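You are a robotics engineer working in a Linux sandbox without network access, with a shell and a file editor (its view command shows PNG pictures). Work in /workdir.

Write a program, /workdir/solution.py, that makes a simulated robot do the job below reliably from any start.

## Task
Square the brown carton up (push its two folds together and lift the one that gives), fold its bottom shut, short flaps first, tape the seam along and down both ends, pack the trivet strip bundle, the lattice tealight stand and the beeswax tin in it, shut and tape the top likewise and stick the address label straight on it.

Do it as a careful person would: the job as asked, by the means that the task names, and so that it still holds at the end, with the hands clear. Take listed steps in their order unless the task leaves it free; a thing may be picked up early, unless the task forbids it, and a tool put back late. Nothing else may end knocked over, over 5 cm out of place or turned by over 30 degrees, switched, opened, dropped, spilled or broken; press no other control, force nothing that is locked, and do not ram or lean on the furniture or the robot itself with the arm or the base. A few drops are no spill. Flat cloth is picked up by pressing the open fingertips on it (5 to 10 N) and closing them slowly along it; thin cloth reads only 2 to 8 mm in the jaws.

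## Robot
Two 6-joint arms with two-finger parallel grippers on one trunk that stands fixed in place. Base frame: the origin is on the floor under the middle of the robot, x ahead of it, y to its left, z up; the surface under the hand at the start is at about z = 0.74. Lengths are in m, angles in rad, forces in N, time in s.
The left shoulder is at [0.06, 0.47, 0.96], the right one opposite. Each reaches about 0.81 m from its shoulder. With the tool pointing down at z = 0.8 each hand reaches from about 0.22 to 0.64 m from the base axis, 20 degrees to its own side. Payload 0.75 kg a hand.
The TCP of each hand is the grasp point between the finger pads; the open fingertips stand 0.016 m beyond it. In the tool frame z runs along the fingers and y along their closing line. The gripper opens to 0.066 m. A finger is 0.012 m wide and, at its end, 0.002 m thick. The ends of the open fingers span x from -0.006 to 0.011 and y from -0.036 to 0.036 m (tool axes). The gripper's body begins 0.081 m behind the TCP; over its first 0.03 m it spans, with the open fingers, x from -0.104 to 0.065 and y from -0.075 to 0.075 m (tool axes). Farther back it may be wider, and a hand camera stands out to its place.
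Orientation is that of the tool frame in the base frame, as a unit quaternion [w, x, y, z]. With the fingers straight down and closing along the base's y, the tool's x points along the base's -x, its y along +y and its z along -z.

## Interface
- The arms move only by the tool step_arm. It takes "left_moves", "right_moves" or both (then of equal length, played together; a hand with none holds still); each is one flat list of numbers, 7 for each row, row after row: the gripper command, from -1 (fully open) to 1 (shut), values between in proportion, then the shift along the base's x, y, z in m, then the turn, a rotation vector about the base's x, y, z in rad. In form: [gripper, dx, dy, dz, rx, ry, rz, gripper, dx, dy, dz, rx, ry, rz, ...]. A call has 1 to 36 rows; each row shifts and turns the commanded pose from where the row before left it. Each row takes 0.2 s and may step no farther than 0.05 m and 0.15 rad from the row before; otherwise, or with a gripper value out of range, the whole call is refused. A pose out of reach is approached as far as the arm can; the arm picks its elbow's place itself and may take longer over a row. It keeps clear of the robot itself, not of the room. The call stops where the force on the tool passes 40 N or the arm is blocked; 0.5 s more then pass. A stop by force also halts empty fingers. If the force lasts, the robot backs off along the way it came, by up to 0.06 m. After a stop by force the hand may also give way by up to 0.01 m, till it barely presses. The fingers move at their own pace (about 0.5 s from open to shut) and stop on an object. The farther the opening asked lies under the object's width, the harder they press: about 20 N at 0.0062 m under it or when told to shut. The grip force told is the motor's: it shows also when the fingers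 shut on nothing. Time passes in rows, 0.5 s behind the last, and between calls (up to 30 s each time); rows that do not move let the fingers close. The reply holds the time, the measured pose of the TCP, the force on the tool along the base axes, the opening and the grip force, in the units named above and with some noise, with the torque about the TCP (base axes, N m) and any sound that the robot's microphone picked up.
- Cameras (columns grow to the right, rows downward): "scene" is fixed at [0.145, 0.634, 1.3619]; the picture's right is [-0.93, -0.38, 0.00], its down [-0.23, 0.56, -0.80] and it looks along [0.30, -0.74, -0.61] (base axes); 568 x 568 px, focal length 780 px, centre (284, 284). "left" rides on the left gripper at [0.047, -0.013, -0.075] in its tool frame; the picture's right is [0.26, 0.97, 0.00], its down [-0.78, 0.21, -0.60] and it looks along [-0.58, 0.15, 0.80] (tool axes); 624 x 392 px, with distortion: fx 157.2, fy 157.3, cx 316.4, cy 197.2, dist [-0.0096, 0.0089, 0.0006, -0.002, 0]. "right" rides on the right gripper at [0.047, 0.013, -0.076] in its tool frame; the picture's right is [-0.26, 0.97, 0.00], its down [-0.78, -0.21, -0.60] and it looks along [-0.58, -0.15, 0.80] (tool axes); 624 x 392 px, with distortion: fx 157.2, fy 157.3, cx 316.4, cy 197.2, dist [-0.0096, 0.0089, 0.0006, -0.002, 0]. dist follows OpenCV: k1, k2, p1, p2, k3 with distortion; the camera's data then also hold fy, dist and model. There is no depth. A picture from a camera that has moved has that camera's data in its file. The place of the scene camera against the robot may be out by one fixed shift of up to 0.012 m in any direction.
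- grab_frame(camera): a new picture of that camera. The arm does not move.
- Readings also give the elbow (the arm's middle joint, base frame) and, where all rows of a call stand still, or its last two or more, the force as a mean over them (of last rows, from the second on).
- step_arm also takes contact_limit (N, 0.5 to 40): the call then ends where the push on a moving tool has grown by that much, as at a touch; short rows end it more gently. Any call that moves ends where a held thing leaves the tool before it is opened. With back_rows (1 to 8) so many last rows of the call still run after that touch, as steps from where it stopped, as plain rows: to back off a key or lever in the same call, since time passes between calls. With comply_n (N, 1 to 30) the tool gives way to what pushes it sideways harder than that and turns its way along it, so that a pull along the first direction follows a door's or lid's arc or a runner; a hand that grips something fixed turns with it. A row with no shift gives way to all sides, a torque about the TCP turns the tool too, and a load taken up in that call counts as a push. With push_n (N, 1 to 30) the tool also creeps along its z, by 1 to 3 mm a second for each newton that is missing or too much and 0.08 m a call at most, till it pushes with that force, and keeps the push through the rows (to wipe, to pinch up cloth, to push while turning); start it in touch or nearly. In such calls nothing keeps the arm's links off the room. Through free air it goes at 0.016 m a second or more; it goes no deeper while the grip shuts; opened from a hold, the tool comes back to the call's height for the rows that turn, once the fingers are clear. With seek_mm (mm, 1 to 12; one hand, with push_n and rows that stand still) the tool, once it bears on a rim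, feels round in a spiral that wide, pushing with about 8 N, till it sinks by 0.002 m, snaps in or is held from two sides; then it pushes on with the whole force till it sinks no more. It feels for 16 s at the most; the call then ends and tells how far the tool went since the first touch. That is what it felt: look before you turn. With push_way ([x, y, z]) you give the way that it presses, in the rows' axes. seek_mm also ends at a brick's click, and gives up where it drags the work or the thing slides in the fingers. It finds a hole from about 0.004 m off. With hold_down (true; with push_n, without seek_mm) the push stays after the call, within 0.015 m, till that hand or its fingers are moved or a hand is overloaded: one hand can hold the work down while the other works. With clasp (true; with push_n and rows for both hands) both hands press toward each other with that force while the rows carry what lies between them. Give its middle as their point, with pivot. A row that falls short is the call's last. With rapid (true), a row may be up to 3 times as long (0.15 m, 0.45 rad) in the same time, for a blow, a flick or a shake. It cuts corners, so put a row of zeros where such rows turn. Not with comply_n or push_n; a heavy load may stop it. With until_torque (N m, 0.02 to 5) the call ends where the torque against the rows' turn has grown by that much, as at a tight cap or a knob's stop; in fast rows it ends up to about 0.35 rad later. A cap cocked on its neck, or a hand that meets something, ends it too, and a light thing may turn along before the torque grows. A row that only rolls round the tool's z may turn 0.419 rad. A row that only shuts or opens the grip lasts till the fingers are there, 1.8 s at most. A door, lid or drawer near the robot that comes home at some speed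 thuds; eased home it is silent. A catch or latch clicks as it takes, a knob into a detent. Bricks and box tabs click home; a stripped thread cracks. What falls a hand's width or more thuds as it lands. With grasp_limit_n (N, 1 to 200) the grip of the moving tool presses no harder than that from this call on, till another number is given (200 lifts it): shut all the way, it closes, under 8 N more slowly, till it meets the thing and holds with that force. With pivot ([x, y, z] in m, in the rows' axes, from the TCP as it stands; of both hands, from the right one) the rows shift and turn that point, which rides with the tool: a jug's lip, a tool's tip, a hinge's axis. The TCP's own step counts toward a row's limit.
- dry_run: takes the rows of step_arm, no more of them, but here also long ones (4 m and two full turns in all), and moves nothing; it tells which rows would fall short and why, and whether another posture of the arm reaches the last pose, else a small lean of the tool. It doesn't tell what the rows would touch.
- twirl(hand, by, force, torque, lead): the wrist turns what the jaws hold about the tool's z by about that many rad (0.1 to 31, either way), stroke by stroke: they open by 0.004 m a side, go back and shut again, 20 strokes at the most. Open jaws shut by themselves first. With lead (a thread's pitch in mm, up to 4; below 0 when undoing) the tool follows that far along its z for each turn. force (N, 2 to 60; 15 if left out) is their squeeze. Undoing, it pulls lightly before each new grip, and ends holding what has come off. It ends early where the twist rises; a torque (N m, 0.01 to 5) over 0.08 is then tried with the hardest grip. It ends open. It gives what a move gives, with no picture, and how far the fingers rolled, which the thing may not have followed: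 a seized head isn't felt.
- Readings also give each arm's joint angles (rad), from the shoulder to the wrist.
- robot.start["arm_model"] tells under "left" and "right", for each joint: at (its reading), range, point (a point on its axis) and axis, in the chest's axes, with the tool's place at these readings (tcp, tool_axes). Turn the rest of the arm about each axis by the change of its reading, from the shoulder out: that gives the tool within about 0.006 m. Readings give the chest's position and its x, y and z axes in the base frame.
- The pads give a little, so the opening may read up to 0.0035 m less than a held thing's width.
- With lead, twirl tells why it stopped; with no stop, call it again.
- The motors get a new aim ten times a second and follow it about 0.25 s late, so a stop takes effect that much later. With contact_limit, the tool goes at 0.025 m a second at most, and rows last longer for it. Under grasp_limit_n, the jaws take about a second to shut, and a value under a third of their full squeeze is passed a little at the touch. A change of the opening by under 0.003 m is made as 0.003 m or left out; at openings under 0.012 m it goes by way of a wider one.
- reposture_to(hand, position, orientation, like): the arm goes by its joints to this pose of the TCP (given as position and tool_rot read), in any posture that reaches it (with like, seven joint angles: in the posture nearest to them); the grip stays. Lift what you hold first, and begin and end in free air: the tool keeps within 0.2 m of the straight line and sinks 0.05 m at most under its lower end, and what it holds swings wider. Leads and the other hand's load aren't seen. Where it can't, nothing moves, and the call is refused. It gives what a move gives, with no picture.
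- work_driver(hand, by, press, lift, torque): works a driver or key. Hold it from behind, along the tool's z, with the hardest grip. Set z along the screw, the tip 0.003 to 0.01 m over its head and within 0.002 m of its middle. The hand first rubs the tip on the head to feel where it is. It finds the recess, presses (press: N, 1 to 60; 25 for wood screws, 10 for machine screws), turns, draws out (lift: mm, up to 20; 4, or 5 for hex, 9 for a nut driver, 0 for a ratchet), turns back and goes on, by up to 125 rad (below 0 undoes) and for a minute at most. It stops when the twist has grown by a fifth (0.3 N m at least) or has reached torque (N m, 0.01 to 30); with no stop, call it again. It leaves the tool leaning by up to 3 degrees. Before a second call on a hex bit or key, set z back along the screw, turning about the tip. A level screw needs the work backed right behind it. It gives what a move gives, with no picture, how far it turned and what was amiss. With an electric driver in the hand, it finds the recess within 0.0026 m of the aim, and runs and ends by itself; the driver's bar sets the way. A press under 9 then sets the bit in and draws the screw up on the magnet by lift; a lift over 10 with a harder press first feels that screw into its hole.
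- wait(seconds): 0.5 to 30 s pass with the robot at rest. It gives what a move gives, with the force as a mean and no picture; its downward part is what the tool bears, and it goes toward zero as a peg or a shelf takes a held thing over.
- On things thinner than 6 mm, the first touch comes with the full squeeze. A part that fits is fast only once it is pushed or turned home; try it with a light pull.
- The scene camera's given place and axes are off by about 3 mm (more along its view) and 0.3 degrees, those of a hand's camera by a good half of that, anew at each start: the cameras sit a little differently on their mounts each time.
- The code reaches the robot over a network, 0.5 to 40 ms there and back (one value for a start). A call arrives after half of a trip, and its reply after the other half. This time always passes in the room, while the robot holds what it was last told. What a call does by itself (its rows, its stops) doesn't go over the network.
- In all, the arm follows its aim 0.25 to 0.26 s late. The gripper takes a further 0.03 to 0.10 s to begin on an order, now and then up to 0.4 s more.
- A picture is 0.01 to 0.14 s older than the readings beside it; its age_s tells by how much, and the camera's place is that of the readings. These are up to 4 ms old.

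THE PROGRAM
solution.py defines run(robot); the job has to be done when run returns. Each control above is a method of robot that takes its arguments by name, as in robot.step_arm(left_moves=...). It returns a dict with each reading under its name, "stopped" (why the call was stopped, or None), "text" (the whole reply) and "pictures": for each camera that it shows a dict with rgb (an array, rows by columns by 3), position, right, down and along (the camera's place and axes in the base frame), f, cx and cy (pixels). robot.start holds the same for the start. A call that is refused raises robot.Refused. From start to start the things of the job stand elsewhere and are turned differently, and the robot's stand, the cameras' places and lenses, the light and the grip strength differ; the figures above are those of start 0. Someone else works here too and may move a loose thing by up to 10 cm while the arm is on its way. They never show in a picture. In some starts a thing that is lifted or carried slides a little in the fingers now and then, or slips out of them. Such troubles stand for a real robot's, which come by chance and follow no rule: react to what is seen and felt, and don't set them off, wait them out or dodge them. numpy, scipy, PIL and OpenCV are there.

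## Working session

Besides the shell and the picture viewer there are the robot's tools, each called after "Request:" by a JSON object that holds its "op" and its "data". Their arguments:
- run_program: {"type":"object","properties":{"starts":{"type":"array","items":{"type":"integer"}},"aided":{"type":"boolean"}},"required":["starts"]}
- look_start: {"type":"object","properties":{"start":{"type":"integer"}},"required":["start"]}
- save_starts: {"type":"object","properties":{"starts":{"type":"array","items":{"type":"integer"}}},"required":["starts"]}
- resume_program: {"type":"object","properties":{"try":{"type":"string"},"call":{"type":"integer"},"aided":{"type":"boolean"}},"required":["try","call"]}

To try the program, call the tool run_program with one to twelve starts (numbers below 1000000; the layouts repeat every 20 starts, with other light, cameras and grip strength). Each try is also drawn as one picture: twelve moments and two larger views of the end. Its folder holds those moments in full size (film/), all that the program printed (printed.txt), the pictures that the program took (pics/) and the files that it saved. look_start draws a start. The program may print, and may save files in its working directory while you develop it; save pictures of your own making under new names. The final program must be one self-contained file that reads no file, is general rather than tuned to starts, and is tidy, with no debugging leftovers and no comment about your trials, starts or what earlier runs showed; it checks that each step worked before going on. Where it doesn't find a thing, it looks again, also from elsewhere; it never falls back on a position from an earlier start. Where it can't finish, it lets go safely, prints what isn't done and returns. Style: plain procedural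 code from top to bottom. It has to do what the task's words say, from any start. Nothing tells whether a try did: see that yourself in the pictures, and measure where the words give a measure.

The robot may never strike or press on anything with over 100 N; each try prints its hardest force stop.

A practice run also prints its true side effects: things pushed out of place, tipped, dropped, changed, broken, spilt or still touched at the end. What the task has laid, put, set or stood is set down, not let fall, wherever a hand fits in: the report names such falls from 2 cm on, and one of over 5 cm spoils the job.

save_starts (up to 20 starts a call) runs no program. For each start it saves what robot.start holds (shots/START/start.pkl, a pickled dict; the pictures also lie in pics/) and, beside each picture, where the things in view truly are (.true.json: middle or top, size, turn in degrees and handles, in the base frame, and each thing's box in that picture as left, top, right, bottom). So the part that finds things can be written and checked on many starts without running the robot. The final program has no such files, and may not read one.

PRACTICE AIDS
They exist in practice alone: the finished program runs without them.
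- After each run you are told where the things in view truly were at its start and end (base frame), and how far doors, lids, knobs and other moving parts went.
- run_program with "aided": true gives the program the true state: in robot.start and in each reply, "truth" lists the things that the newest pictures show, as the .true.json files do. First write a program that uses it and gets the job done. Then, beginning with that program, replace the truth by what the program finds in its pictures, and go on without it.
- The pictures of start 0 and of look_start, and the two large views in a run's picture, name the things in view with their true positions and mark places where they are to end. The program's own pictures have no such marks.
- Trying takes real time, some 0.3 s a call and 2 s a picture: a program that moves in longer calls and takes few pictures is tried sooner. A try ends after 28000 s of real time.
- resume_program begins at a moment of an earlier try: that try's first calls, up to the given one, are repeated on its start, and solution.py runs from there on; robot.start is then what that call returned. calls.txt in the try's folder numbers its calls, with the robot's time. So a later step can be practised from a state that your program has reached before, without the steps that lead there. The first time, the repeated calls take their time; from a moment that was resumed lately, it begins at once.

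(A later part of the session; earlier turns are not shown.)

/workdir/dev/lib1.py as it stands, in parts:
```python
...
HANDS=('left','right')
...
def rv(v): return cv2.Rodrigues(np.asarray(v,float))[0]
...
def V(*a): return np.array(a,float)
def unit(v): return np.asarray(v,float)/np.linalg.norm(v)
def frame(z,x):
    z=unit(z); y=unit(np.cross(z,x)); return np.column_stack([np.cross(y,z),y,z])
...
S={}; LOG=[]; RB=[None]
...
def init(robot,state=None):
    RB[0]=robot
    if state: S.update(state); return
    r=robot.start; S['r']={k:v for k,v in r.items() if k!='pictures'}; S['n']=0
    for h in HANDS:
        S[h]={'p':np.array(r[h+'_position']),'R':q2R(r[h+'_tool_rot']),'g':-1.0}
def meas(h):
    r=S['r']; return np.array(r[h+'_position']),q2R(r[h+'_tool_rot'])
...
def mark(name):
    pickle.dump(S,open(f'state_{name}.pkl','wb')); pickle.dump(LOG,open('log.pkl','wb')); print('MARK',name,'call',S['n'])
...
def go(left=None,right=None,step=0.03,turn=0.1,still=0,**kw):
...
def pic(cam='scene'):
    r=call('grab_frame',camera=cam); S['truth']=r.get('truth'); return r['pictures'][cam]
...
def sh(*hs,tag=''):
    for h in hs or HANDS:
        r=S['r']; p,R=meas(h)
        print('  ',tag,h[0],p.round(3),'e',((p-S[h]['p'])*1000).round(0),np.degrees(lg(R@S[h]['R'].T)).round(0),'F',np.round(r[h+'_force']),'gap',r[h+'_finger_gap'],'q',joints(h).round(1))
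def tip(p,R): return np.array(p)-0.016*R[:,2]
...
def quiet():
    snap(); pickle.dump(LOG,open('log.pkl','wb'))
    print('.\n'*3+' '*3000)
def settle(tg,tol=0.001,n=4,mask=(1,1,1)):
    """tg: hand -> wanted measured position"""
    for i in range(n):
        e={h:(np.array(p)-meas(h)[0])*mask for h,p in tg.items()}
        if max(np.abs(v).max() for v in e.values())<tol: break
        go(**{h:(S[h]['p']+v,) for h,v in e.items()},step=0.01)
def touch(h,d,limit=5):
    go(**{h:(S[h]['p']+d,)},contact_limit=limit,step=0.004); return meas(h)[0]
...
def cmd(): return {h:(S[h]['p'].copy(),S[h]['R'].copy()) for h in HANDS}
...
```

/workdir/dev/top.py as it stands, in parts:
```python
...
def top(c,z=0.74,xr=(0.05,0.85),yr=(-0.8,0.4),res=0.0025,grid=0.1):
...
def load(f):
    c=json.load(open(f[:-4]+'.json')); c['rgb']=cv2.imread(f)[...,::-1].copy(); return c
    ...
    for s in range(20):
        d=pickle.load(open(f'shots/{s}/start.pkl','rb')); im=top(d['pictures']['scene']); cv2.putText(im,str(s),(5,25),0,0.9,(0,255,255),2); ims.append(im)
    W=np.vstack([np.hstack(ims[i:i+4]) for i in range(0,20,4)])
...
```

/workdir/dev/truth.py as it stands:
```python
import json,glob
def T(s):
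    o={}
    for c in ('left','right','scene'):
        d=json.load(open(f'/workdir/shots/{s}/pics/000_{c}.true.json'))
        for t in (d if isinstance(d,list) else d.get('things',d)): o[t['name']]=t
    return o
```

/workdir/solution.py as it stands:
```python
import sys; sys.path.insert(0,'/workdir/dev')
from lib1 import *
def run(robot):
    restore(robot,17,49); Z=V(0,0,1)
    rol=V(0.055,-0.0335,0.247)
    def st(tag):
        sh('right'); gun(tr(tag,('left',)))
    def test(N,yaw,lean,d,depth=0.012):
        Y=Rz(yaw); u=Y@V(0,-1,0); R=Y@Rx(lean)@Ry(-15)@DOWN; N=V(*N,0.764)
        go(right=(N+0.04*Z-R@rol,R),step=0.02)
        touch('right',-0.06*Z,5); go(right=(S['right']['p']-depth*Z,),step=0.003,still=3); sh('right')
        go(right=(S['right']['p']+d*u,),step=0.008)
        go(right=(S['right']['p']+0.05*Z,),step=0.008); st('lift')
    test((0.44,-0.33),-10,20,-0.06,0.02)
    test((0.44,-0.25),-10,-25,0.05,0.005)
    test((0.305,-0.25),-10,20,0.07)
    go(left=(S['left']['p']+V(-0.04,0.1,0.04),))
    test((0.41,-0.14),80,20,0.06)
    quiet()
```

View /tmp/a.png

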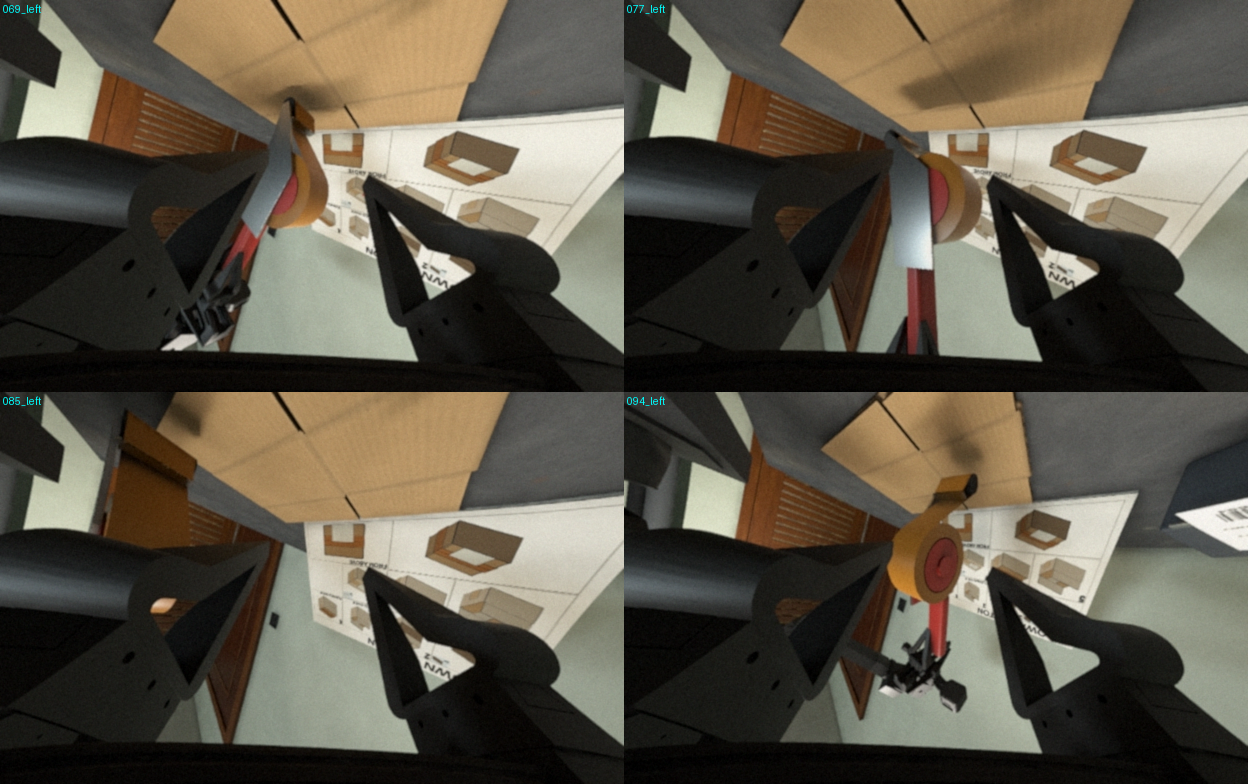

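```bash
cd /workdir
for r in 007 008 009; do echo == $r; cat runs/${r}_*/solution.py | tail -n +3; done; grep -v '^[ .]*$' runs/009*/printed.txt | cut -c1-150 | tail -12; tail -3 runs/009*/calls.txt | cut -c1-100
```

```text
== 007
def run(robot):
    init(robot)
    c=V(0.298,-0.205,0); Y=Rz(3); u=Y@V(0,-1,0)
    A=c-0.105*u; C=c+0.245*u; Z=V(0,0,1)
    RL=Y@Rx(-40)@DOWN; RR=Y@Rx(40)@DOWN
    go(left=(tip(A-0.02*u+0.85*Z,RL),RL,1),right=(tip(C+0.02*u+0.85*Z,RR),RR,1))
    go(left=(tip(A-0.015*u+0.755*Z,RL),),right=(tip(C+0.015*u+0.755*Z,RR),)); sh()
    zl=touch('left',-0.04*Z)[2]; zr=touch('right',-0.04*Z)[2]; print(zl,zr); sh()
    for hl,hr in ((0.0005,0.006),(0.002,0.008),(0.0005,0.004)):
        pl=tip(A-0.008*u,RL); pl[2]=zl+hl; pr=tip(C+0.008*u,RR); pr[2]=zr+hr
        settle({'left':pl+0.003*Z,'right':pr},n=2)
        settle({'left':pl,'right':pr},tol=0.0006); sh()
        b=cmd(); dp={'left':0.008*u,'right':-0.008*u}
        for F in (4,12,20,26):
            load(b,{'left':F*u,'right':-F*u},dp,step=0.005); sh(tag=F)
        tr('push',('scene','right'))
        dp['right']=dp['right']+0.012*Z
        load(b,{'left':F*u,'right':-F*u},dp,step=0.002,still=3); sh()
        T=tr('lift',('scene','right'))
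        if T['brown carton left wall']['now']>3.5: break
        dp['right']=dp['right']-0.012*Z
        load(b,{'left':F*u,'right':-F*u},dp,step=0.003)
        go(left=b['left'],right=b['right'],step=0.01)
    S['b']=b
    mark('a')
    quiet()
== 008
def run(robot):
    init(robot,pickle.load(open('/workdir/runs/007_start8/state_a.pkl','rb')))
    Z=V(0,0,1)
    pl,RL=meas('left'); pr,RR=meas('right')
    b={'left':(pl-0.004*Z,RL),'right':(pr-0.003*Z,RR)}
    u=unit((pr-pl)*[1,1,0]); a0=np.radians(8)
    for a,F in ((12,16),(20,10),(35,7),(50,6),(70,5),(90,5),(100,5)):
        a=np.radians(a); d=0.14*((np.cos(a)-np.cos(a0))*u+(np.sin(a)-np.sin(a0))*Z)
        w=unit(pr+d-pl)
        load(b,{'left':F*w-3*Z,'right':-F*w},{'right':d},step=0.006); sh()
        tr(np.degrees(a))
    mark('a')
    go(right=(meas('right')[0]+0.09*u+0.02*Z,),step=0.01); tr('rel',('scene','right'))
    call('wait',seconds=10); tr('10s')
    quiet()
== 009
def run(robot):
    S0=pickle.load(open('/workdir/runs/008_start8/state_a.pkl','rb'))
    r,c=pickle.load(open('/workdir/runs/008_start8/log.pkl','rb'))[5]
    S0.update(c); S0['r']=r; S0['n']=48
    init(robot,S0); Z=V(0,0,1)
    Y=Rz(-14); u=Y@V(0,-1,0); v=Y@V(1,0,0)
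    go(left=(meas('left')[0]-0.04*u+0.06*Z,)); go(left=(V(0.3,0.15,0.95),)); tr('left away')
    pr,RR=meas('right'); b={'right':(pr-0.003*Z,RR)}
    a0=np.radians(91)
    for a in (110,130,150):
        a=np.radians(a); d=0.14*((np.cos(a)-np.cos(a0))*u+(np.sin(a)-np.sin(a0))*Z)
        load(b,{'right':-3*u-4*Z},{'right':d},step=0.008); sh('right')
        tr(round(np.degrees(a)))
    for a in (130,110,90,70):
        a=np.radians(a); d=0.14*((np.cos(a)-np.cos(a0))*u+(np.sin(a)-np.sin(a0))*Z)
        go(right=(pr+d+0.01*Z,),step=0.008); tr(round(np.degrees(a)))
    go(right=(S['right']['p']+0.05*u+0.03*Z,),step=0.01); tr('rel',('scene','right'))
    quiet()
    r [ 0.338 -0.269  0.894] e [ 5. -2.  5.] [ 0. -1. -1.] F [-2. -2.  8.] gap 0.0 q [ 0.2  0.1  2.3  1.   0.9 -0.5]
110 n=53 t=61 None None None bb=0 bt=0 bw=69 fb=1 ft=0 lb=1 lt=0 lw=110 rb=0 rt=0 rw=110
    r [ 0.343 -0.231  0.864] e [ 0. -4. -0.] [-1.  0. -1.] F [-3. -2.  4.] gap 0.0 q [ 0.4  0.2  2.3  1.1  0.8 -0.5]
130 n=55 t=63 None None None bb=0 bt=0 bw=45 fb=1 ft=0 lb=1 lt=0 lw=134 rb=0 rt=0 rw=134
   STOP 56 row 7 (right hand): the force on the tool passed its limit at 40 N (the reading
    r [ 0.362 -0.2    0.862] e [0. 0. 0.] [0. 0. 0.] F [ 3.  2. -1.] gap 0.0 q [ 0.4  0.3  2.2  1.2  0.7 -0.6]
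150 n=57 t=65 None None None bb=0 bt=0 bw=45 fb=1 ft=0 lb=1 lt=0 lw=135 rb=0 rt=0 rw=135
130 n=59 t=66 [0.367, -0.182, 0.742] -104.0 0 bb=0 bt=0 bw=59 fb=1 ft=0 lb=1 lw=120 rb=0 rt=0 rw=120
110 n=61 t=68 None None None bb=0 bt=0 bw=81 fb=1 ft=0 lb=1 lt=0 lw=98 rb=0 rt=0 rw=98
90 n=63 t=70 None None None bb=0 bt=0 bw=96 fb=1 lb=1 lt=0 lw=83 rb=0 rt=0 rw=83
70 n=65 t=72 None None None bb=0 bt=0 bw=96 fb=1 lb=1 lt=0 lw=83 rb=0 rt=0 rw=83
rel n=68 t=74 None None None bb=0 bt=0 bw=96 fb=1 lb=1 lt=0 lw=83 rb=0 rt=0 rw=83
66 74.1 s step_arm
67 74.1 s grab_frame
68 74.2 s grab_frame
```

```bash
cd /workdir; cat > dev/maps.py <<'E'
import sys; sys.path.insert(0,'/workdir/dev')
from truth import T
from top import *
res=0.002; xr=(0.1,0.78); yr=(-0.56,0.3)
def px(p): return (int((yr[1]-p[1])/res),int((xr[1]-p[0])/res))
def rect(im,c,s,yaw,col,th=1):
    a=np.radians(yaw); X=np.array([np.cos(a),np.sin(a)]); Y=np.array([-X[1],X[0]])
    P=[np.array(c[:2])+i*s[0]/2*X+j*s[1]/2*Y for i,j in ((1,1),(1,-1),(-1,-1),(-1,1))]
    cv2.polylines(im,[np.array([px(p) for p in P])],True,col,th)
ims=[]
for s in range(20):
    d=pickle.load(open(f'/workdir/shots/{s}/start.pkl','rb')); im=top(d['pictures']['scene'],xr=xr,yr=yr,res=res); t=T(s)
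    for n,v in t.items():
        if 'size' in v and 'centre' in v:
            c=np.array(v['centre'][:2]); sz=v['size']
            if n=='brown carton': a=np.radians(v['yaw']); c=c+0.07*np.array([np.cos(a),np.sin(a)]); sz=(0.35,0.243)
            rect(im,c,sz,v['yaw'],{'leaflet':(0,255,255),'brown carton':(255,255,0),'label feeder':(255,0,255)}.get(n,(0,255,0)))
    cv2.putText(im,str(s),(5,25),0,0.9,(255,80,80),2); ims.append(im)
W=np.vstack([np.hstack(ims[i:i+4]) for i in range(0,20,4)])
cv2.imwrite('/tmp/a.png',W[...,::-1])
E
python3 dev/maps.py
```

```text
(no output)
```

View /tmp/a.png

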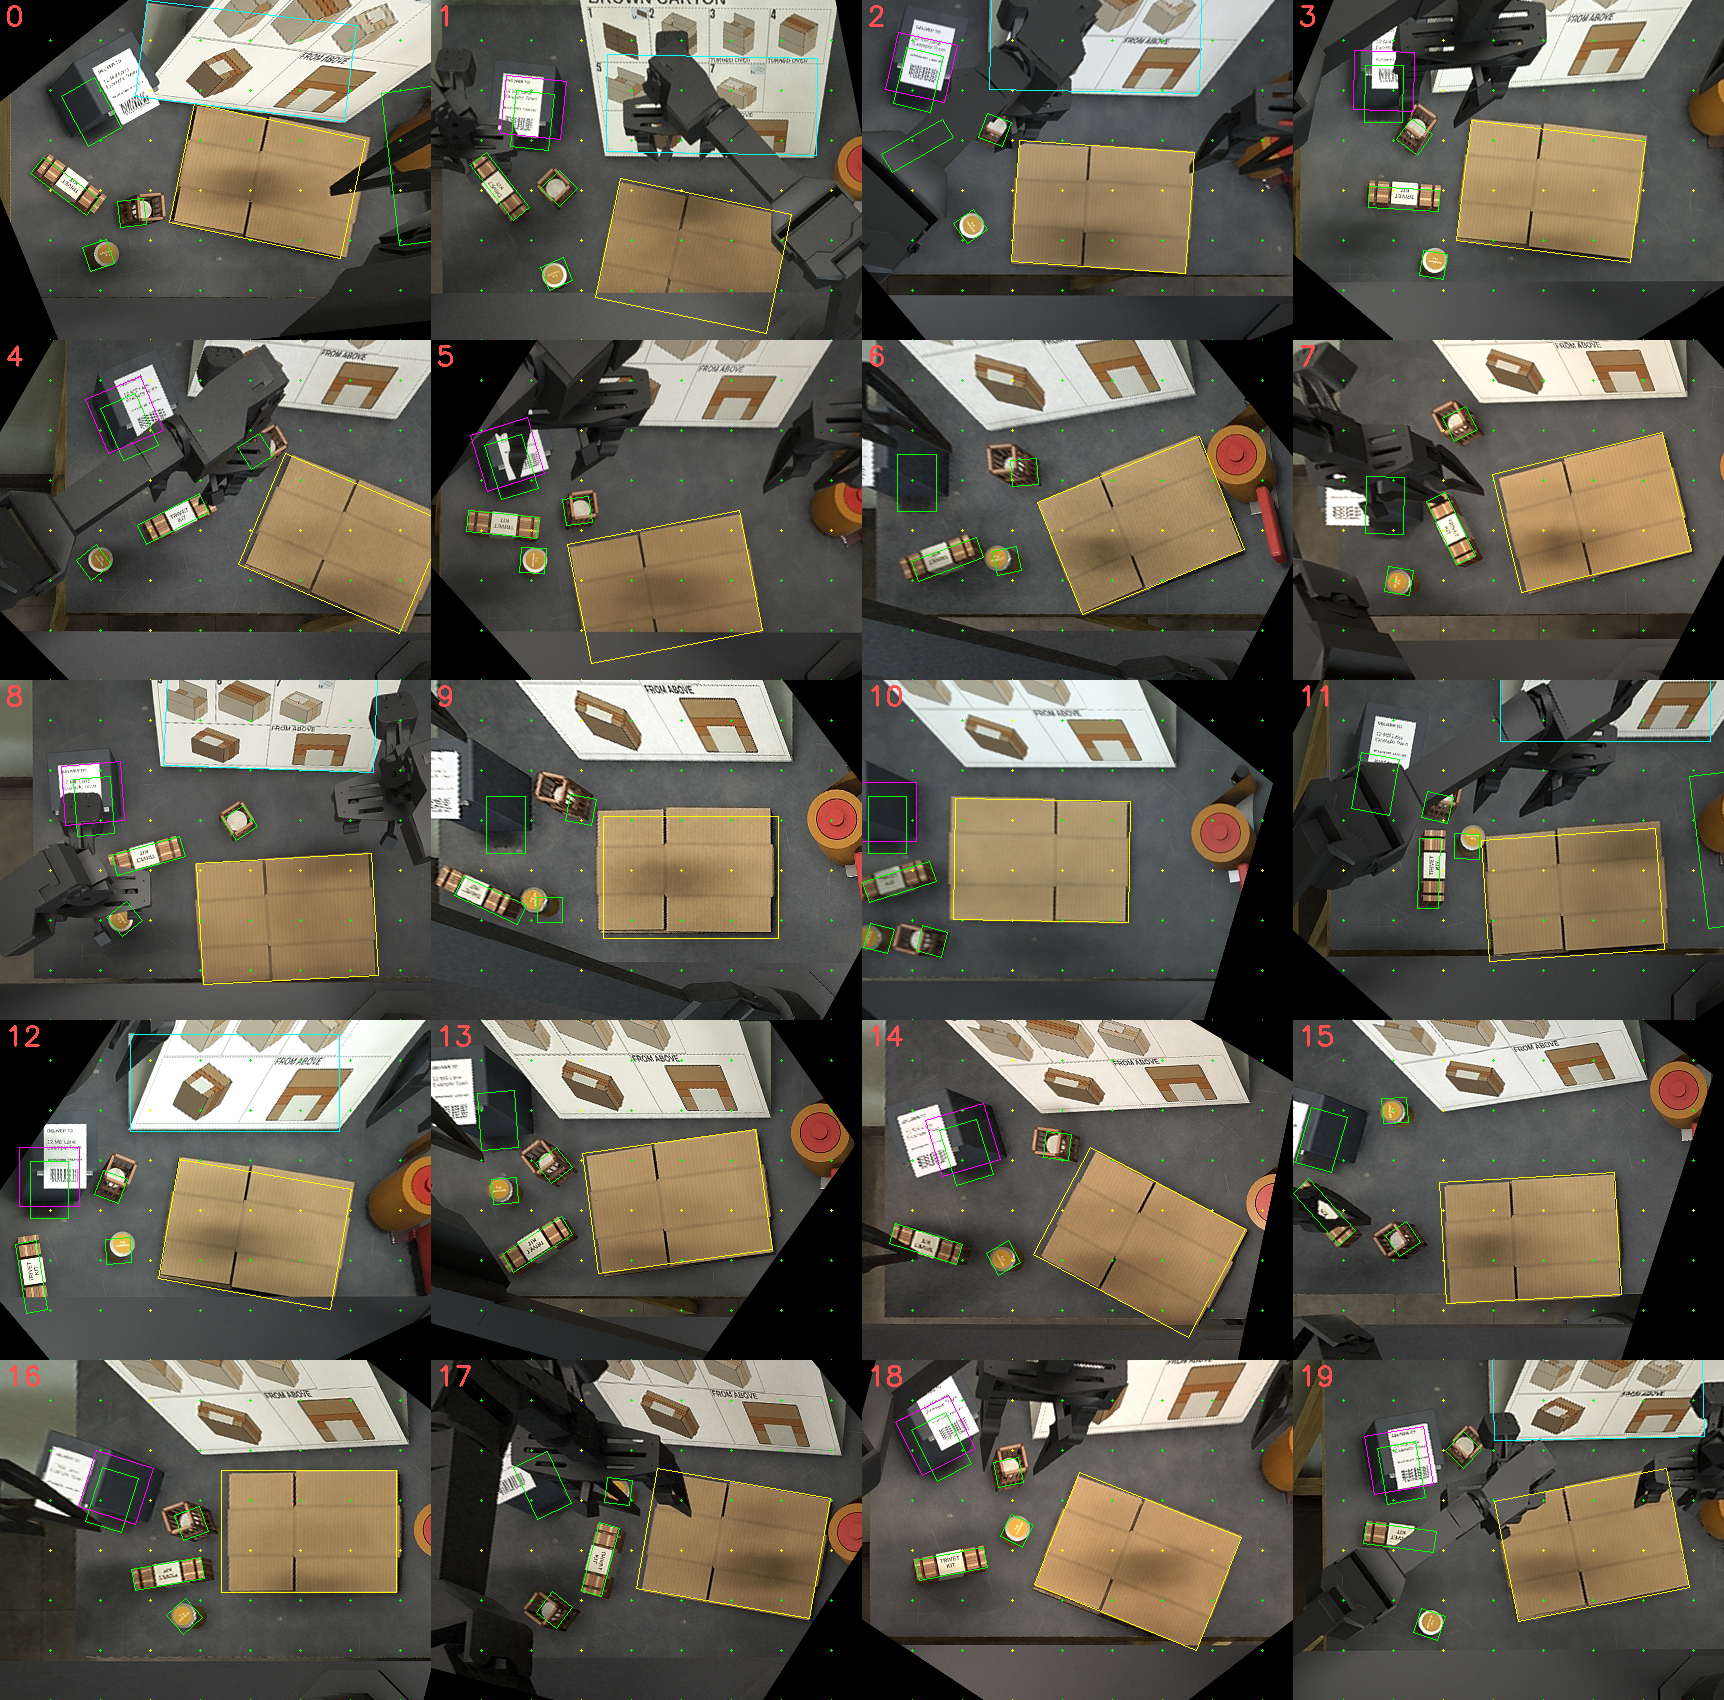

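```bash
cd /workdir
cat > dev/box.py <<'E'
from lib1 import *
LEN,WID,TH,FLAP=0.21,0.14,0.0035,0.0705
WALLS=('front','right','back','left'); HALF={'front':.0505,'back':.0505,'left':.047,'right':.047}
X,Y,Z=np.eye(3)
def corners(th):
    w=WID*V(np.cos(np.radians(th)),-np.sin(np.radians(th)),0); l=LEN*X
    return np.array([-l-w,l-w,l+w,-l+w])/2
def parts(th,ang):
    c=corners(th); o={}
    for i,n in enumerate(WALLS):
        a,b=c[i],c[(i+1)%4]; d=unit(b-a); out=np.cross(Z,d); m=(a+b)/2+out*TH/2
        o[n+' wall']={'centre':m}
        if i: o[n+' wall']['pivot']=a
        for e,s in (('top',1),('bottom',-1)):
            k=f'{n} {e} flap'; f=np.radians(ang.get(k,0)); p=m+s*HALF[n]*Z; dr=s*Z*np.cos(f)-out*np.sin(f)
            o[k]={'pivot':p,'centre':p+dr*FLAP/2,'axis':np.cross(s*Z,-out)}
    return o
def state(T,tag=None):
    ang={k[13:]:t['now'] for k,t in T.items() if 'now' in t}
    th=[ang[k] if k!='back wall' else 180-ang[k] for k in ang if 'wall' in k]; th=np.mean(th) if th else S.get('th',90); S['th']=th
    M=parts(th,ang); a=[];b=[]
    for k,m in M.items():
        t=T.get('brown carton '+k if k!='front wall' else 'brown carton')
        if not t: continue
        for f in ('centre','pivot'):
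            if f in m and f in t: a.append(m[f]); b.append(t[f])
        if 'axis' in m: a.append(m['pivot']+0.05*m['axis']); b.append(np.array(t['pivot'])+0.05*np.array(t['axis']))
    a,b=np.array(a),np.array(b); R=Rot.align_vectors(b-b.mean(0),a-a.mean(0))[0].as_matrix(); p=b.mean(0)-R@a.mean(0)
    err=np.abs(a@R.T+p-b).max()
    if tag is not None: print(tag,'n=%d t=%.0f'%(S['n'],S['r']['time_s']),p.round(3),'yaw %.0f'%np.degrees(np.arctan2(R[1,0],R[0,0])),'Z',R[:,2].round(2),'th %.0f'%th,' '.join('%s=%d'%(k[0]+k.split()[1][0],v) for k,v in sorted(ang.items()) if 'flap' in k and abs(v)>=1.5),'ERR %.3f'%err if err>0.003 else '')
    return p,R,th,ang
def see(tag=None,cams=('scene',)):
    T={}
    for c in list(cams)+[c for c in ('scene','right','left') if c not in cams]:
        if c not in cams and sum('flap' in k for k in T)>=2 and any('wall' in k for k in T): break
        pic(c); T.update({t['name']:t for t in S['truth']})
    S['T']=T
    return state(T,tag)
E
cat > dev/st.py <<'E'
from box import *
def square():
    p,R,th,_=see('flat'); c=corners(th)@R.T+p; A,C=c[0]*[1,1,0],c[2]*[1,1,0]; u=unit(C-A); v=np.cross(Z,u)
    def tool(t): return rv(np.radians(t)*v)@frame(-Z,-v)
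    RL,RR=tool(-38),tool(10)
    go(left=(tip(A-0.02*u+0.85*Z,RL),RL,1),right=(tip(C+0.025*u+0.85*Z,RR),RR,1))
    go(left=(tip(A-0.015*u+0.76*Z,RL),),right=(tip(C+0.02*u+0.76*Z,RR),))
    zl=touch('left',-0.04*Z,6)[2]; zr=touch('right',-0.04*Z,6)[2]; print(zl,zr); sh()
    pl=tip(A-0.008*u,RL); pl[2]=zl; pr=tip(C+0.01*u,RR); pr[2]=zr+0.003
    settle({'left':pl+0.002*Z,'right':pr},n=2); sh()
    b=cmd(); dp={'left':0.008*u-0.002*Z,'right':-0.008*u}
    for F in (4,14):
        load(b,{'left':F*u-3*Z,'right':-F*u},dp,step=0.005); sh(tag=F)
    dp['right']=dp['right']+0.01*Z
    for F in (18,22,26,30):
        load(b,{'left':F*u-5*Z,'right':-F*u},dp,step=0.003,still=3); sh(tag=F)
        th=see('lift')[2]
        if th>4: break
    mark('cracked')
    pl,_=meas('left'); pr,_=meas('right')
    b={'left':(pl,RL),'right':(pr,RR)}; a0=np.radians(th)
    def arc(a): a=np.radians(a); return 0.14*((np.cos(a)-np.cos(a0))*u+(np.sin(a)-np.sin(a0))*Z)
    for a,F in ((12,14),(20,9),(35,6),(50,5),(65,4),(80,4)):
        if a<=th: continue
        w=unit(pr+arc(a)-pl); b['right']=(pr,tool(10-30*a/80))
        load(b,{'left':F*w-5*Z,'right':-F*w},{'right':arc(a)},step=0.006); sh()
        see(a)
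    mark('eighty')
    b['right']=(pr,tool(-25))
    load(b,{'right':-2*u-4*Z},{'right':arc(85)},step=0.006); see(85)
    go(left=(pl-0.03*u+0.03*Z,)); go(left=(pl-0.12*u+0.2*Z,)); see('away')
    for a in (100,115,125,135):
        load(b,{'right':-1*u-4*Z},{'right':arc(a)},step=0.008); sh('right'); see(a)
    for a in (120,105,90,75):
        go(right=(pr+arc(a)+0.015*Z,),step=0.008)
    go(right=(S['right']['p']+0.05*u+0.05*Z,tool(10)),step=0.02); see('rel')
    mark('square')
E
cat > solution.py <<'E'
import sys; sys.path.insert(0,'/workdir/dev')
from st import *
def run(robot):
    init(robot)
    square()
    quiet()
E
```

```text
(no output)
```

Request:
{"op": "run_program", "data": {"starts": [2], "aided": true}}

```text
start 2: the program ran to its end; ended at 50 s after 48 calls; force stops 1, the hardest at 40 N; side effects: none; picture: runs/019_start2/film.png
truly, at the start (base frame, m): brown carton middle [0.371, -0.112, 0.742], turned -94.0 degrees; trivet strip bundle middle [0.488, 0.189, 0.749], turned 120.0 degrees; brown carton inside top [0.326, -0.11, 0.813], turned -94.0 degrees; lattice tealight stand middle [0.52, 0.034, 0.76], turned -112.0 degrees; beeswax tin middle [0.327, 0.083, 0.75], turned 36.0 degrees; address label middle [0.62, 0.187, 0.815], turned -103.0 degrees; brown carton left bottom flap middle [0.291, -0.072, 0.748], turned to 0.0 degrees (shut 90.0, open 0.0); brown carton front bottom flap middle [0.285, -0.107, 0.742], turned to 0.0 degrees (shut 90.0, open 0.0); brown carton left wall middle [0.373, -0.077, 0.748], turned to 2.0 degrees (shut 90.0, open 0.0); brown carton back bottom flap middle [0.276, -0.247, 0.751], turned to 0.0 degrees (shut 90.0, open 0.0); brown carton back wall middle [0.362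, -0.252, 0.751], turned to 178.0 degrees (shut 90.0, open 0.0); brown carton left top flap middle [0.455, -0.082, 0.748], turned to 0.0 degrees (shut 90.0, open 0.0); brown carton front top flap middle [0.457, -0.118, 0.742], turned to 0.0 degrees (shut 90.0, open 0.0); label feeder middle [0.645, 0.181, 0.777], turned -103.0 degrees; brown carton back top flap middle [0.448, -0.257, 0.751], turned to 0.0 degrees (shut 90.0, open 0.0); leaflet middle [0.694, -0.167, 0.873], turned -91.0 degrees
truly, at the end (base frame, m): brown carton middle [0.371, -0.078, 0.742], turned -97.0 degrees; trivet strip bundle middle [0.488, 0.189, 0.749], turned 120.0 degrees; brown carton inside top [0.327, -0.073, 0.813], turned -97.0 degrees; lattice tealight stand middle [0.52, 0.034, 0.76], turned -112.0 degrees; beeswax tin middle [0.327, 0.083, 0.75], turned 36.0 degrees; address label middle [0.62, 0.187, 0.815], turned -103.0 degrees; brown carton back wall middle [0.353, -0.217, 0.751], turned to 178.0 degrees (shut 90.0, open 0.0); brown carton back top flap middle [0.439, -0.228, 0.75], turned to 0.1 degrees (shut 90.0, open 0.0); brown carton back bottom flap middle [0.268, -0.206, 0.751], turned to -0.0 degrees (shut 90.0, open 0.0); brown carton left wall middle [0.375, -0.043, 0.748], turned to 2.0 degrees (shut 90.0, open 0.0); brown carton left top flap middle [0.457, -0.054, 0.748], turned to 0.0 degrees (shut 90.0, open 0.0); brown carton left bottom flap middle [0.294, -0.033, 0.748], turned to 0.2 degrees (shut 90.0, open 0.0); brown carton front top flap middle [0.457, -0.089, 0.742], turned to 0.4 degrees (shut 90.0, open 0.0); brown carton front bottom flap middle [0.285, -0.067, 0.742], turned to 0.1 degrees (shut 90.0, open 0.0); red tape gun middle [0.45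, -0.525, 0.769], turned 24.0 degrees; label feeder middle [0.645, 0.181, 0.777], turned -103.0 degrees
truly, parts that move: brown carton left bottom flap turns from 90 (shut) to 0 (open) degrees: 0 at the start, 0 to 0.2 on the way, 0.2 at the end; brown carton front bottom flap turns from 90 (shut) to 0 (open) degrees: 0 at the start, 0 to 0.2 on the way, 0.1 at the end; brown carton left wall turns from 90 (shut) to 0 (open) degrees: 2 at the start, 2 to 2 on the way, 2 at the end; brown carton back bottom flap turns from 90 (shut) to 0 (open) degrees: 0 at the start, 0 to 0 on the way, -0 at the end; brown carton back wall turns from 90 (shut) to 0 (open) degrees: 178 at the start, 178 to 178 on the way, 178 at the end; brown carton left top flap turns from 90 (shut) to 0 (open) degrees: 0 at the start, 0 to 0 on the way, 0 at the end; brown carton front top flap turns from 90 (shut) to 0 (open) degrees: 0 at the start, 0 to 0.4 on the way, 0.4 at the end; brown carton back top flap turns from 90 (shut) to 0 (open) degrees: 0 at the start, 0 to 0.1 on the way, 0.1 at the end
```

```bash
cd /workdir; dev/p 130
```

```text
/workdir/runs/019_start2
flat n=1 t=0 [ 0.367 -0.182  0.746] yaw -93 Z [ 1.   -0.06  0.  ] th 2  
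   STOP 4 row 9 (left hand): the force on the tool changed by as much as was asked; the c
   STOP 5 row 11 (right hand): the force on the tool changed by as much as was asked; the
0.7489 0.7546
    l [0.378 0.022 0.749] e [-1.  4.  2.] [-0.  0.  1.] F [-2.  2.  2.] gap 0.0 q [-0.8  0.8  1.6 -1.1  0.5  0.2]
    r [ 0.357 -0.381  0.755] e [ 2. -1. 12.] [ 1. -1. -1.] F [-2. -1.  2.] gap 0.0 q [ 0.2  0.4  2.3  0.5  0.4 -0.2]
    l [0.378 0.011 0.75 ] e [1. 7. 4.] [-0.  0.  1.] F [-6.  6.  4.] gap 0.0 q [-0.8  0.8  1.6 -1.1  0.5  0.1]
    r [ 0.351 -0.369  0.756] e [-4. -4.  6.] [ 1. -0. -1.] F [-2. -1. -6.] gap 0.0 q [ 0.2  0.4  2.3  0.4  0.4 -0.1]
   4 l [0.378 0.003 0.749] e [10. 12.  8.] [-0.  0.  2.] F [-6. 13. 10.] gap 0.0 q [-0.8  0.8  1.5 -1.1  0.5  0.1]
   4 r [ 0.352 -0.362  0.757] e [ -3. -10.   7.] [ 0. -0. -1.] F [-4. -7. -2.] gap 0.0 q [ 0.2  0.4  2.3  0.4  0.4 -0.1]
   14 l [0.38  0.002 0.749] e [27. 32. -3.] [1. 0. 4.] F [-3. 20.  8.] gap 0.0 q [-0.8  0.8  1.5 -1.1  0.5  0.1]
   14 r [ 0.354 -0.361  0.757] e [ -2. -22.   4.] [-0.  0. -2.] F [ -4. -16.  -2.] gap 0.0 q [ 0.2  0.4  2.3  0.4  0.4 -0.1]
   18 l [0.381 0.001 0.749] e [37. 37. -2.] [ 1. -0.  5.] F [-6. 26.  9.] gap 0.0 q [-0.8  0.8  1.5 -1.1  0.5  0.1]
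   18 r [ 0.354 -0.361  0.765] e [ -2. -27.   1.] [-0.  0. -3.] F [ -3. -21.  -5.] gap 0.0 q [ 0.2  0.3  2.3  0.4  0.5 -0. ]
lift n=11 t=16 [ 0.37  -0.183  0.751] yaw -94 Z [ 1.   -0.07 -0.01] th 2  
   22 l [0.382 0.001 0.749] e [44. 45. -6.] [2. 0. 6.] F [-3. 29. 10.] gap 0.0 q [-0.8  0.8  1.5 -1.   0.5  0.1]
   22 r [ 0.355 -0.361  0.766] e [ -1. -33.   1.] [-1.  1. -3.] F [ -2. -24.  -4.] gap 0.0 q [ 0.2  0.3  2.3  0.4  0.5 -0. ]
lift n=13 t=18 [ 0.372 -0.183  0.751] yaw -94 Z [ 1.   -0.07 -0.  ] th 2  
   26 l [0.384 0.    0.749] e [ 52.  53. -11.] [3. 1. 7.] F [-5. 36. 10.] gap 0.0 q [-0.8  0.8  1.5 -1.   0.5  0.1]
   26 r [ 0.356 -0.361  0.767] e [ -0. -39.   0.] [-1.  1. -4.] F [ -6. -30.  -3.] gap 0.0 q [ 0.2  0.3  2.3  0.4  0.5 -0. ]
lift n=15 t=20 [ 0.373 -0.183  0.751] yaw -94 Z [ 1.   -0.07 -0.  ] th 2  
   STOP 16 row 5 (left hand): the force on the tool passed its limit at 40 N (the readings
   30 l [0.386 0.    0.75 ] e [0. 0. 0.] [0. 0. 0.] F [-1.  1.  0.] gap 0.0 q [-0.8  0.8  1.5 -1.   0.5  0.1]
   30 r [ 0.357 -0.362  0.767] e [0. 0. 0.] [0. 0. 0.] F [-2. -2.  0.] gap 0.0 q [ 0.2  0.3  2.3  0.4  0.5 -0. ]
lift n=17 t=21 [ 0.374 -0.184  0.746] yaw -94 Z [ 1.   -0.07  0.  ] th 2  
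MARK cracked call 17
    l [ 0.361 -0.021  0.755] e [ 2.  5. -0.] [0. 0. 1.] F [-4.  5.  3.] gap 0.0 q [-0.9  0.8  1.5 -1.   0.6  0.1]
    r [ 0.353 -0.344  0.789] e [-5. -3. -6.] [-0.  1. -0.] F [-1. -1. -5.] gap 0.0 q [0.3 0.3 2.3 0.2 0.6 0.2]
12 n=19 t=23 [ 0.338 -0.204  0.747] yaw -98 Z [ 0.99 -0.14  0.01] th 2  
    l [ 0.365 -0.018  0.754] e [-3. -4.  4.] [-0. -0. -0.] F [ 2. -2.  1.] gap 0.0 q [-0.9  0.8  1.5 -1.   0.6  0.1]
    r [ 0.355 -0.345  0.806] e [-3. -4. -6.] [-0.  1. -0.] F [ 0. -0. -4.] gap 0.0 q [0.4 0.2 2.2 0.1 0.7 0.3]
20 n=21 t=24 [ 0.342 -0.201  0.748] yaw -98 Z [ 0.99 -0.14  0.01] th 2  
    l [ 0.371 -0.012  0.752] e [-2. -4.  5.] [-1. -1. -1.] F [-0. -2.  2.] gap 0.0 q [-0.8  0.8  1.5 -1.   0.6  0.1]
    r [ 0.356 -0.333  0.837] e [-2. -4. -7.] [-0.  1.  0.] F [ 1. -2. -6.] gap 0.0 q [ 0.5  0.2  2.1 -0.1  0.8  0.5]
35 n=23 t=26 [ 0.349 -0.195  0.747] yaw -98 Z [ 0.99 -0.13  0.01] th 2  
    l [ 0.372 -0.011  0.752] e [-3. -5.  6.] [-1. -1. -1.] F [-1. -1.  2.] gap 0.0 q [-0.8  0.8  1.5 -1.   0.6  0.1]
    r [ 0.358 -0.308  0.866] e [-1. -4. -4.] [-0.  1. -0.] F [-3. -2. -2.] gap 0.0 q [ 0.6  0.2  2.  -0.1  1.   0.7]
50 n=25 t=28 [ 0.351 -0.194  0.747] yaw -97 Z [ 0.99 -0.13  0.01] th 2  
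    l [ 0.374 -0.007  0.75 ] e [-3. -3.  5.] [-0. -0. -1.] F [-2.  2.  2.] gap 0.0 q [-0.8  0.8  1.5 -1.   0.6  0.1]
    r [ 0.361 -0.279  0.889] e [ 1. -4.  0.] [0. 0. 0.] F [-5. -5. -1.] gap 0.0 q [ 0.7  0.2  1.9 -0.2  1.2  0.8]
65 n=27 t=30 [ 0.352 -0.19   0.746] yaw -97 Z [ 0.99 -0.13  0.  ] th 2  
    l [ 0.374 -0.006  0.749] e [-3. -3.  4.] [-0. -0. -1.] F [-7.  4.  3.] gap 0.0 q [-0.8  0.8  1.5 -1.   0.6  0.1]
    r [ 0.364 -0.244  0.898] e [ 1. -3. -1.] [-0.  0.  0.] F [-6. -6.  0.] gap 0.0 q [ 0.8  0.3  1.7 -0.2  1.4  0.9]
80 n=29 t=31 [ 0.353 -0.19   0.746] yaw -97 Z [ 0.99 -0.13 -0.  ] th 2  
MARK eighty call 29
85 n=31 t=32 [ 0.355 -0.19   0.747] yaw -97 Z [ 0.99 -0.12  0.01] th 2  
away n=34 t=35 [ 0.362 -0.148  0.746] yaw -97 Z [ 0.99 -0.13 -0.  ] th 2  
    r [ 0.368 -0.202  0.893] e [ 3. -4. -2.] [-0.  0.  1.] F [-5. -7.  0.] gap 0.0 q [ 0.8  0.5  1.5 -0.3  1.5  1. ]
100 n=36 t=37 [ 0.362 -0.148  0.746] yaw -97 Z [ 0.99 -0.13 -0.  ] th 2  
    r [ 0.37  -0.167  0.881] e [ 3. -4. -3.] [-1.  0.  0.] F [-5. -9.  0.] gap 0.0 q [ 0.9  0.6  1.3 -0.3  1.6  1. ]
115 n=38 t=38 [ 0.362 -0.148  0.746] yaw -97 Z [ 0.99 -0.13 -0.  ] th 2  
    r [ 0.372 -0.146  0.868] e [ 4. -4. -3.] [-0. -0.  0.] F [ -5. -10.   1.] gap 0.0 q [ 0.9  0.7  1.2 -0.2  1.6  1. ]
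125 n=40 t=40 [ 0.362 -0.148  0.746] yaw -97 Z [ 0.99 -0.13 -0.  ] th 2  
    r [ 0.374 -0.127  0.853] e [ 5. -4. -2.] [-1.  0.  0.] F [ -7. -10.   0.] gap 0.0 q [ 0.9  0.8  1.1 -0.2  1.6  1. ]
135 n=42 t=41 [ 0.362 -0.148  0.746] yaw -97 Z [ 0.99 -0.13 -0.  ] th 2  
rel n=48 t=50 [ 0.362 -0.148  0.746] yaw -97 Z [ 0.99 -0.13 -0.  ] th 2  
MARK square call 48
```

```bash
cd /workdir
sed -i "s/print('   STOP',S\['n'\],r\['text'\].split('\\\\n')\[-1\]\[11:90\]) if h==list(seq)\[0\] else 0/print('   STOP',S['n'],r['stopped'][:70]) if h==list(seq)[0] and 'as much as was asked' not in r['text'] else 0/" dev/lib1.py; grep -n STOP dev/lib1.py
cat > solution.py <<'E'
import sys; sys.path.insert(0,'/workdir/dev')
from st import *
def run(robot):
    init(robot); first=True
    for hl,hr in ((1,6),(0,6),(2,6),(1,4.5),(1,7.5),(3,6),(0,4.5),(2,7.5),(1,3),(2,4.5),(0,7.5),(1,9)):
        p,R,th,_=see(); c=corners(th)@R.T+p; A,C=c[0]*[1,1,0],c[2]*[1,1,0]; u=unit(C-A); v=np.cross(Z,u)
        def tool(t): return rv(np.radians(t)*v)@frame(-Z,-v)
        RL,RR=tool(-38),tool(38)
        if first: go(left=(tip(A-0.02*u+0.85*Z,RL),RL,1),right=(tip(C+0.025*u+0.85*Z,RR),RR,1))
        go(left=(tip(A-0.015*u+0.76*Z,RL),RL),right=(tip(C+0.02*u+0.76*Z,RR),RR))
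        if first:
            zl=touch('left',-0.04*Z,6)[2]; zr=touch('right',-0.04*Z,6)[2]; print(zl,zr); first=False
        pl=tip(A-0.008*u,RL); pl[2]=zl+hl/1000; pr=tip(C+0.012*u,RR); pr[2]=zr+hr/1000
        go(left=(pl,),right=(pr,)); settle({'left':pl,'right':pr},tol=0.0005,n=4,mask=(.3,.3,1))
        b=cmd(); dp={'left':0.004*u,'right':-0.012*u}
        load(b,{'left':2*u,'right':-2*u},dp,step=0.004); h0=[(meas(h)[0][2]-z)*1000 for h,z in zip(HANDS,(zl,zr))]
        load(b,{'left':8*u,'right':-8*u},dp,step=0.005); h1=[(meas(h)[0][2]-z)*1000 for h,z in zip(HANDS,(zl,zr))]
        dp['right']=dp['right']+0.008*Z
        for F in (10,14,18,22,26):
            r=load(b,{'left':F*u,'right':-F*u},dp,step=0.004,still=2)
            th=see()[2]
            if th>3 or r['stopped']: break
        print((hl,hr),np.round(h0,1),np.round(h1,1),'F',F,'read',np.round(r['left_force']),np.round(r['right_force']),'th',th,'dist %.4f'%np.linalg.norm(meas('left')[0]-meas('right')[0]),'th0',flush=True)
        go(left=b['left'],right=b['right'],step=0.015)
        go(left=(b['left'][0]-0.01*u+0.01*Z,),right=(b['right'][0]+0.01*u+0.03*Z,))
        if see()[2]>2.05:
            go(right=(b['right'][0]-0.06*u+0.03*Z,)); go(right=(b['right'][0]-0.06*u-0.003*Z,)); go(right=(b['right'][0]-0.06*u+0.03*Z,)); go(right=(b['right'][0]+0.01*u+0.03*Z,)); print('  pressed',see()[2])
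    quiet()
E
```

```text
86:                print('   STOP',S['n'],r['stopped'][:70]) if h==list(seq)[0] and 'as much as was asked' not in r['text'] else 0
```

Request:
{"op": "run_program", "data": {"starts": [2], "aided": true}}

```text
start 2: the program ran to its end; ended at 193 s after 237 calls; force stops 4, the hardest at 49 N; side effects: order carton left is still touched; picture: runs/020_start2/film.png
truly, at the start (base frame, m): brown carton middle [0.371, -0.112, 0.742], turned -94.0 degrees; trivet strip bundle middle [0.488, 0.189, 0.749], turned 120.0 degrees; brown carton inside top [0.326, -0.11, 0.813], turned -94.0 degrees; lattice tealight stand middle [0.52, 0.034, 0.76], turned -112.0 degrees; beeswax tin middle [0.327, 0.083, 0.75], turned 36.0 degrees; address label middle [0.62, 0.187, 0.815], turned -103.0 degrees; brown carton left bottom flap middle [0.291, -0.072, 0.748], turned to 0.0 degrees (shut 90.0, open 0.0); brown carton front bottom flap middle [0.285, -0.107, 0.742], turned to 0.0 degrees (shut 90.0, open 0.0); brown carton left wall middle [0.373, -0.077, 0.748], turned to 2.0 degrees (shut 90.0, open 0.0); brown carton back bottom flap middle [0.276, -0.247, 0.751], turned to 0.0 degrees (shut 90.0, open 0.0); brown carton back wall middle [0.362, -0.252, 0.751], turned to 178.0 degrees (shut 90.0, open 0.0); brown carton left top flap middle [0.455, -0.082, 0.748], turned to 0.0 degrees (shut 90.0, open 0.0); brown carton front top flap middle [0.457, -0.118, 0.742], turned to 0.0 degrees (shut 90.0, open 0.0); label feeder middle [0.645, 0.181, 0.777], turned -103.0 degrees; brown carton back top flap middle [0.448, -0.257, 0.751], turned to 0.0 degrees (shut 90.0, open 0.0); leaflet middle [0.694, -0.167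, 0.873], turned -91.0 degrees
truly, at the end (base frame, m): brown carton middle [0.304, -0.136, 0.758], turned -92.0 degrees; trivet strip bundle middle [0.488, 0.189, 0.749], turned 120.0 degrees; brown carton inside top [0.26, -0.131, 0.83], turned -92.0 degrees; lattice tealight stand middle [0.52, 0.034, 0.76], turned -112.0 degrees; beeswax tin middle [0.319, 0.08, 0.75], turned 37.0 degrees; address label middle [0.62, 0.187, 0.815], turned -103.0 degrees; brown carton left wall middle [0.306, -0.1, 0.763], turned to 2.0 degrees (shut 90.0, open 0.0); brown carton right wall middle [0.298, -0.311, 0.769], turned to 2.0 degrees (shut 90.0, open 0.0); brown carton left top flap middle [0.388, -0.103, 0.763], turned to -0.1 degrees (shut 90.0, open 0.0); brown carton left bottom flap middle [0.223, -0.097, 0.764], turned to -0.1 degrees (shut 90.0, open 0.0); brown carton back wall middle [0.3, -0.275, 0.774], turned to 178.0 degrees (shut 90.0, open 0.0); brown carton right bottom flap middle [0.216, -0.307, 0.769], turned to 0.4 degrees (shut 90.0, open 0.0); brown carton back top flap middle [0.386, -0.278, 0.773], turned to 0.1 degrees (shut 90.0, open 0.0); brown carton front top flap middle [0.391, -0.139, 0.758], turned to 0.3 degrees (shut 90.0, open 0.0); brown carton front bottom flap middle [0.218, -0.133, 0.759], turned to 0.4 degrees (shut 90.0, open 0.0); brown carton back bottom flap middle [0.213, -0.272, 0.774], turned to -0.1 degrees (shut 90.0, open 0.0)
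truly, parts that move: brown carton left bottom flap turns from 90 (shut) to 0 (open) degrees: 0 at the start, -0.1 to 0 on the way, -0.1 at the end; brown carton front bottom flap turns from 90 (shut) to 0 (open) degrees: 0 at the start, 0 to 0.6 on the way, 0.4 at the end; brown carton left wall turns from 90 (shut) to 0 (open) degrees: 2 at the start, 2 to 5 on the way, 2 at the end; brown carton back bottom flap turns from 90 (shut) to 0 (open) degrees: 0 at the start, -0.2 to 0.1 on the way, -0.1 at the end; brown carton back wall turns from 90 (shut) to 0 (open) degrees: 178 at the start, 175 to 178 on the way, 178 at the end; brown carton left top flap turns from 90 (shut) to 0 (open) degrees: 0 at the start, -0.1 to 0 on the way, -0.1 at the end; brown carton front top flap turns from 90 (shut) to 0 (open) degrees: 0 at the start, 0 to 0.5 on the way, 0.3 at the end; brown carton back top flap turns from 90 (shut) to 0 (open) degrees: 0 at the start, 0 to 0.2 on the way, 0.1 at the end
```

```bash
cd /workdir; dev/p 150
```

```text
/workdir/runs/020_start2
0.7488 0.7503
(1, 6) [2.6 5.4] [3.7 4.1] F 18 read [-3. 22.  5.] [ -0. -20.  -4.] th 4.0 dist 0.3670 th0
(0, 6) [1.2 5.9] [1.5 5.8] F 10 read [-2. 14.  4.] [  2. -10.  -6.] th 3.5 dist 0.3685 th0
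(2, 6) [4.7 4.7] [5.9 4.6] F 26 read [-7. 36.  5.] [  2. -29.  -3.] th 2.0 dist 0.3667 th0
(1, 4.5) [2.3 4.1] [3.2 3.5] F 26 read [-7. 36.  5.] [  2. -26.  -3.] th 2.0 dist 0.3663 th0
(1, 7.5) [3.3 7.2] [3.3 7.3] F 22 read [-4. 29.  7.] [  3. -24.  -4.] th 4.450000000000003 dist 0.3672 th0
(3, 6) [3.9 6.2] [4.6 6.1] F 22 read [-5. 29.  6.] [  0. -22.  -3.] th 4.099999999999997 dist 0.3667 th0
(0, 4.5) [2.8 3.8] [2.4 4.6] F 26 read [-1. 31.  8.] [ -4. -25.  -4.] th 2.0 dist 0.3670 th0
(2, 7.5) [3.  8.6] [2.8 8.6] F 22 read [-3. 28.  5.] [ -4. -21.  -5.] th 5.0 dist 0.3670 th0
   STOP 169 stopped in row 3 (right hand): the force on the tool passed its limit 
   STOP 170 stopped in row 6 (right hand): the force on the tool passed its limit 
   STOP 171 stopped in row 8 (right hand): the force on the tool passed its limit 
(1, 3) [6.3 4.7] [8.6 3.1] F 10 read [ 2. -1.  2.] [ 1. -0.  1.] th 2.0 dist 0.3693 th0
   STOP 173 stopped in row 4 (right hand): the force on the tool passed its limit 
(2, 4.5) [6.4 4.7] [6.8 4.7] F 26 read [-3. 20.  5.] [ -4. -18.  -0.] th 2.099999999999997 dist 0.3682 th0
(0, 7.5) [2.6 7.5] [2.8 7.4] F 22 read [-3. 17.  6.] [  1. -16.  -4.] th 3.5 dist 0.3687 th0
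(1, 9) [2.2 8.1] [2.4 8. ] F 22 read [-3. 16.  3.] [  3. -14.  -4.] th 4.699999999999994 dist 0.3685 th0
```

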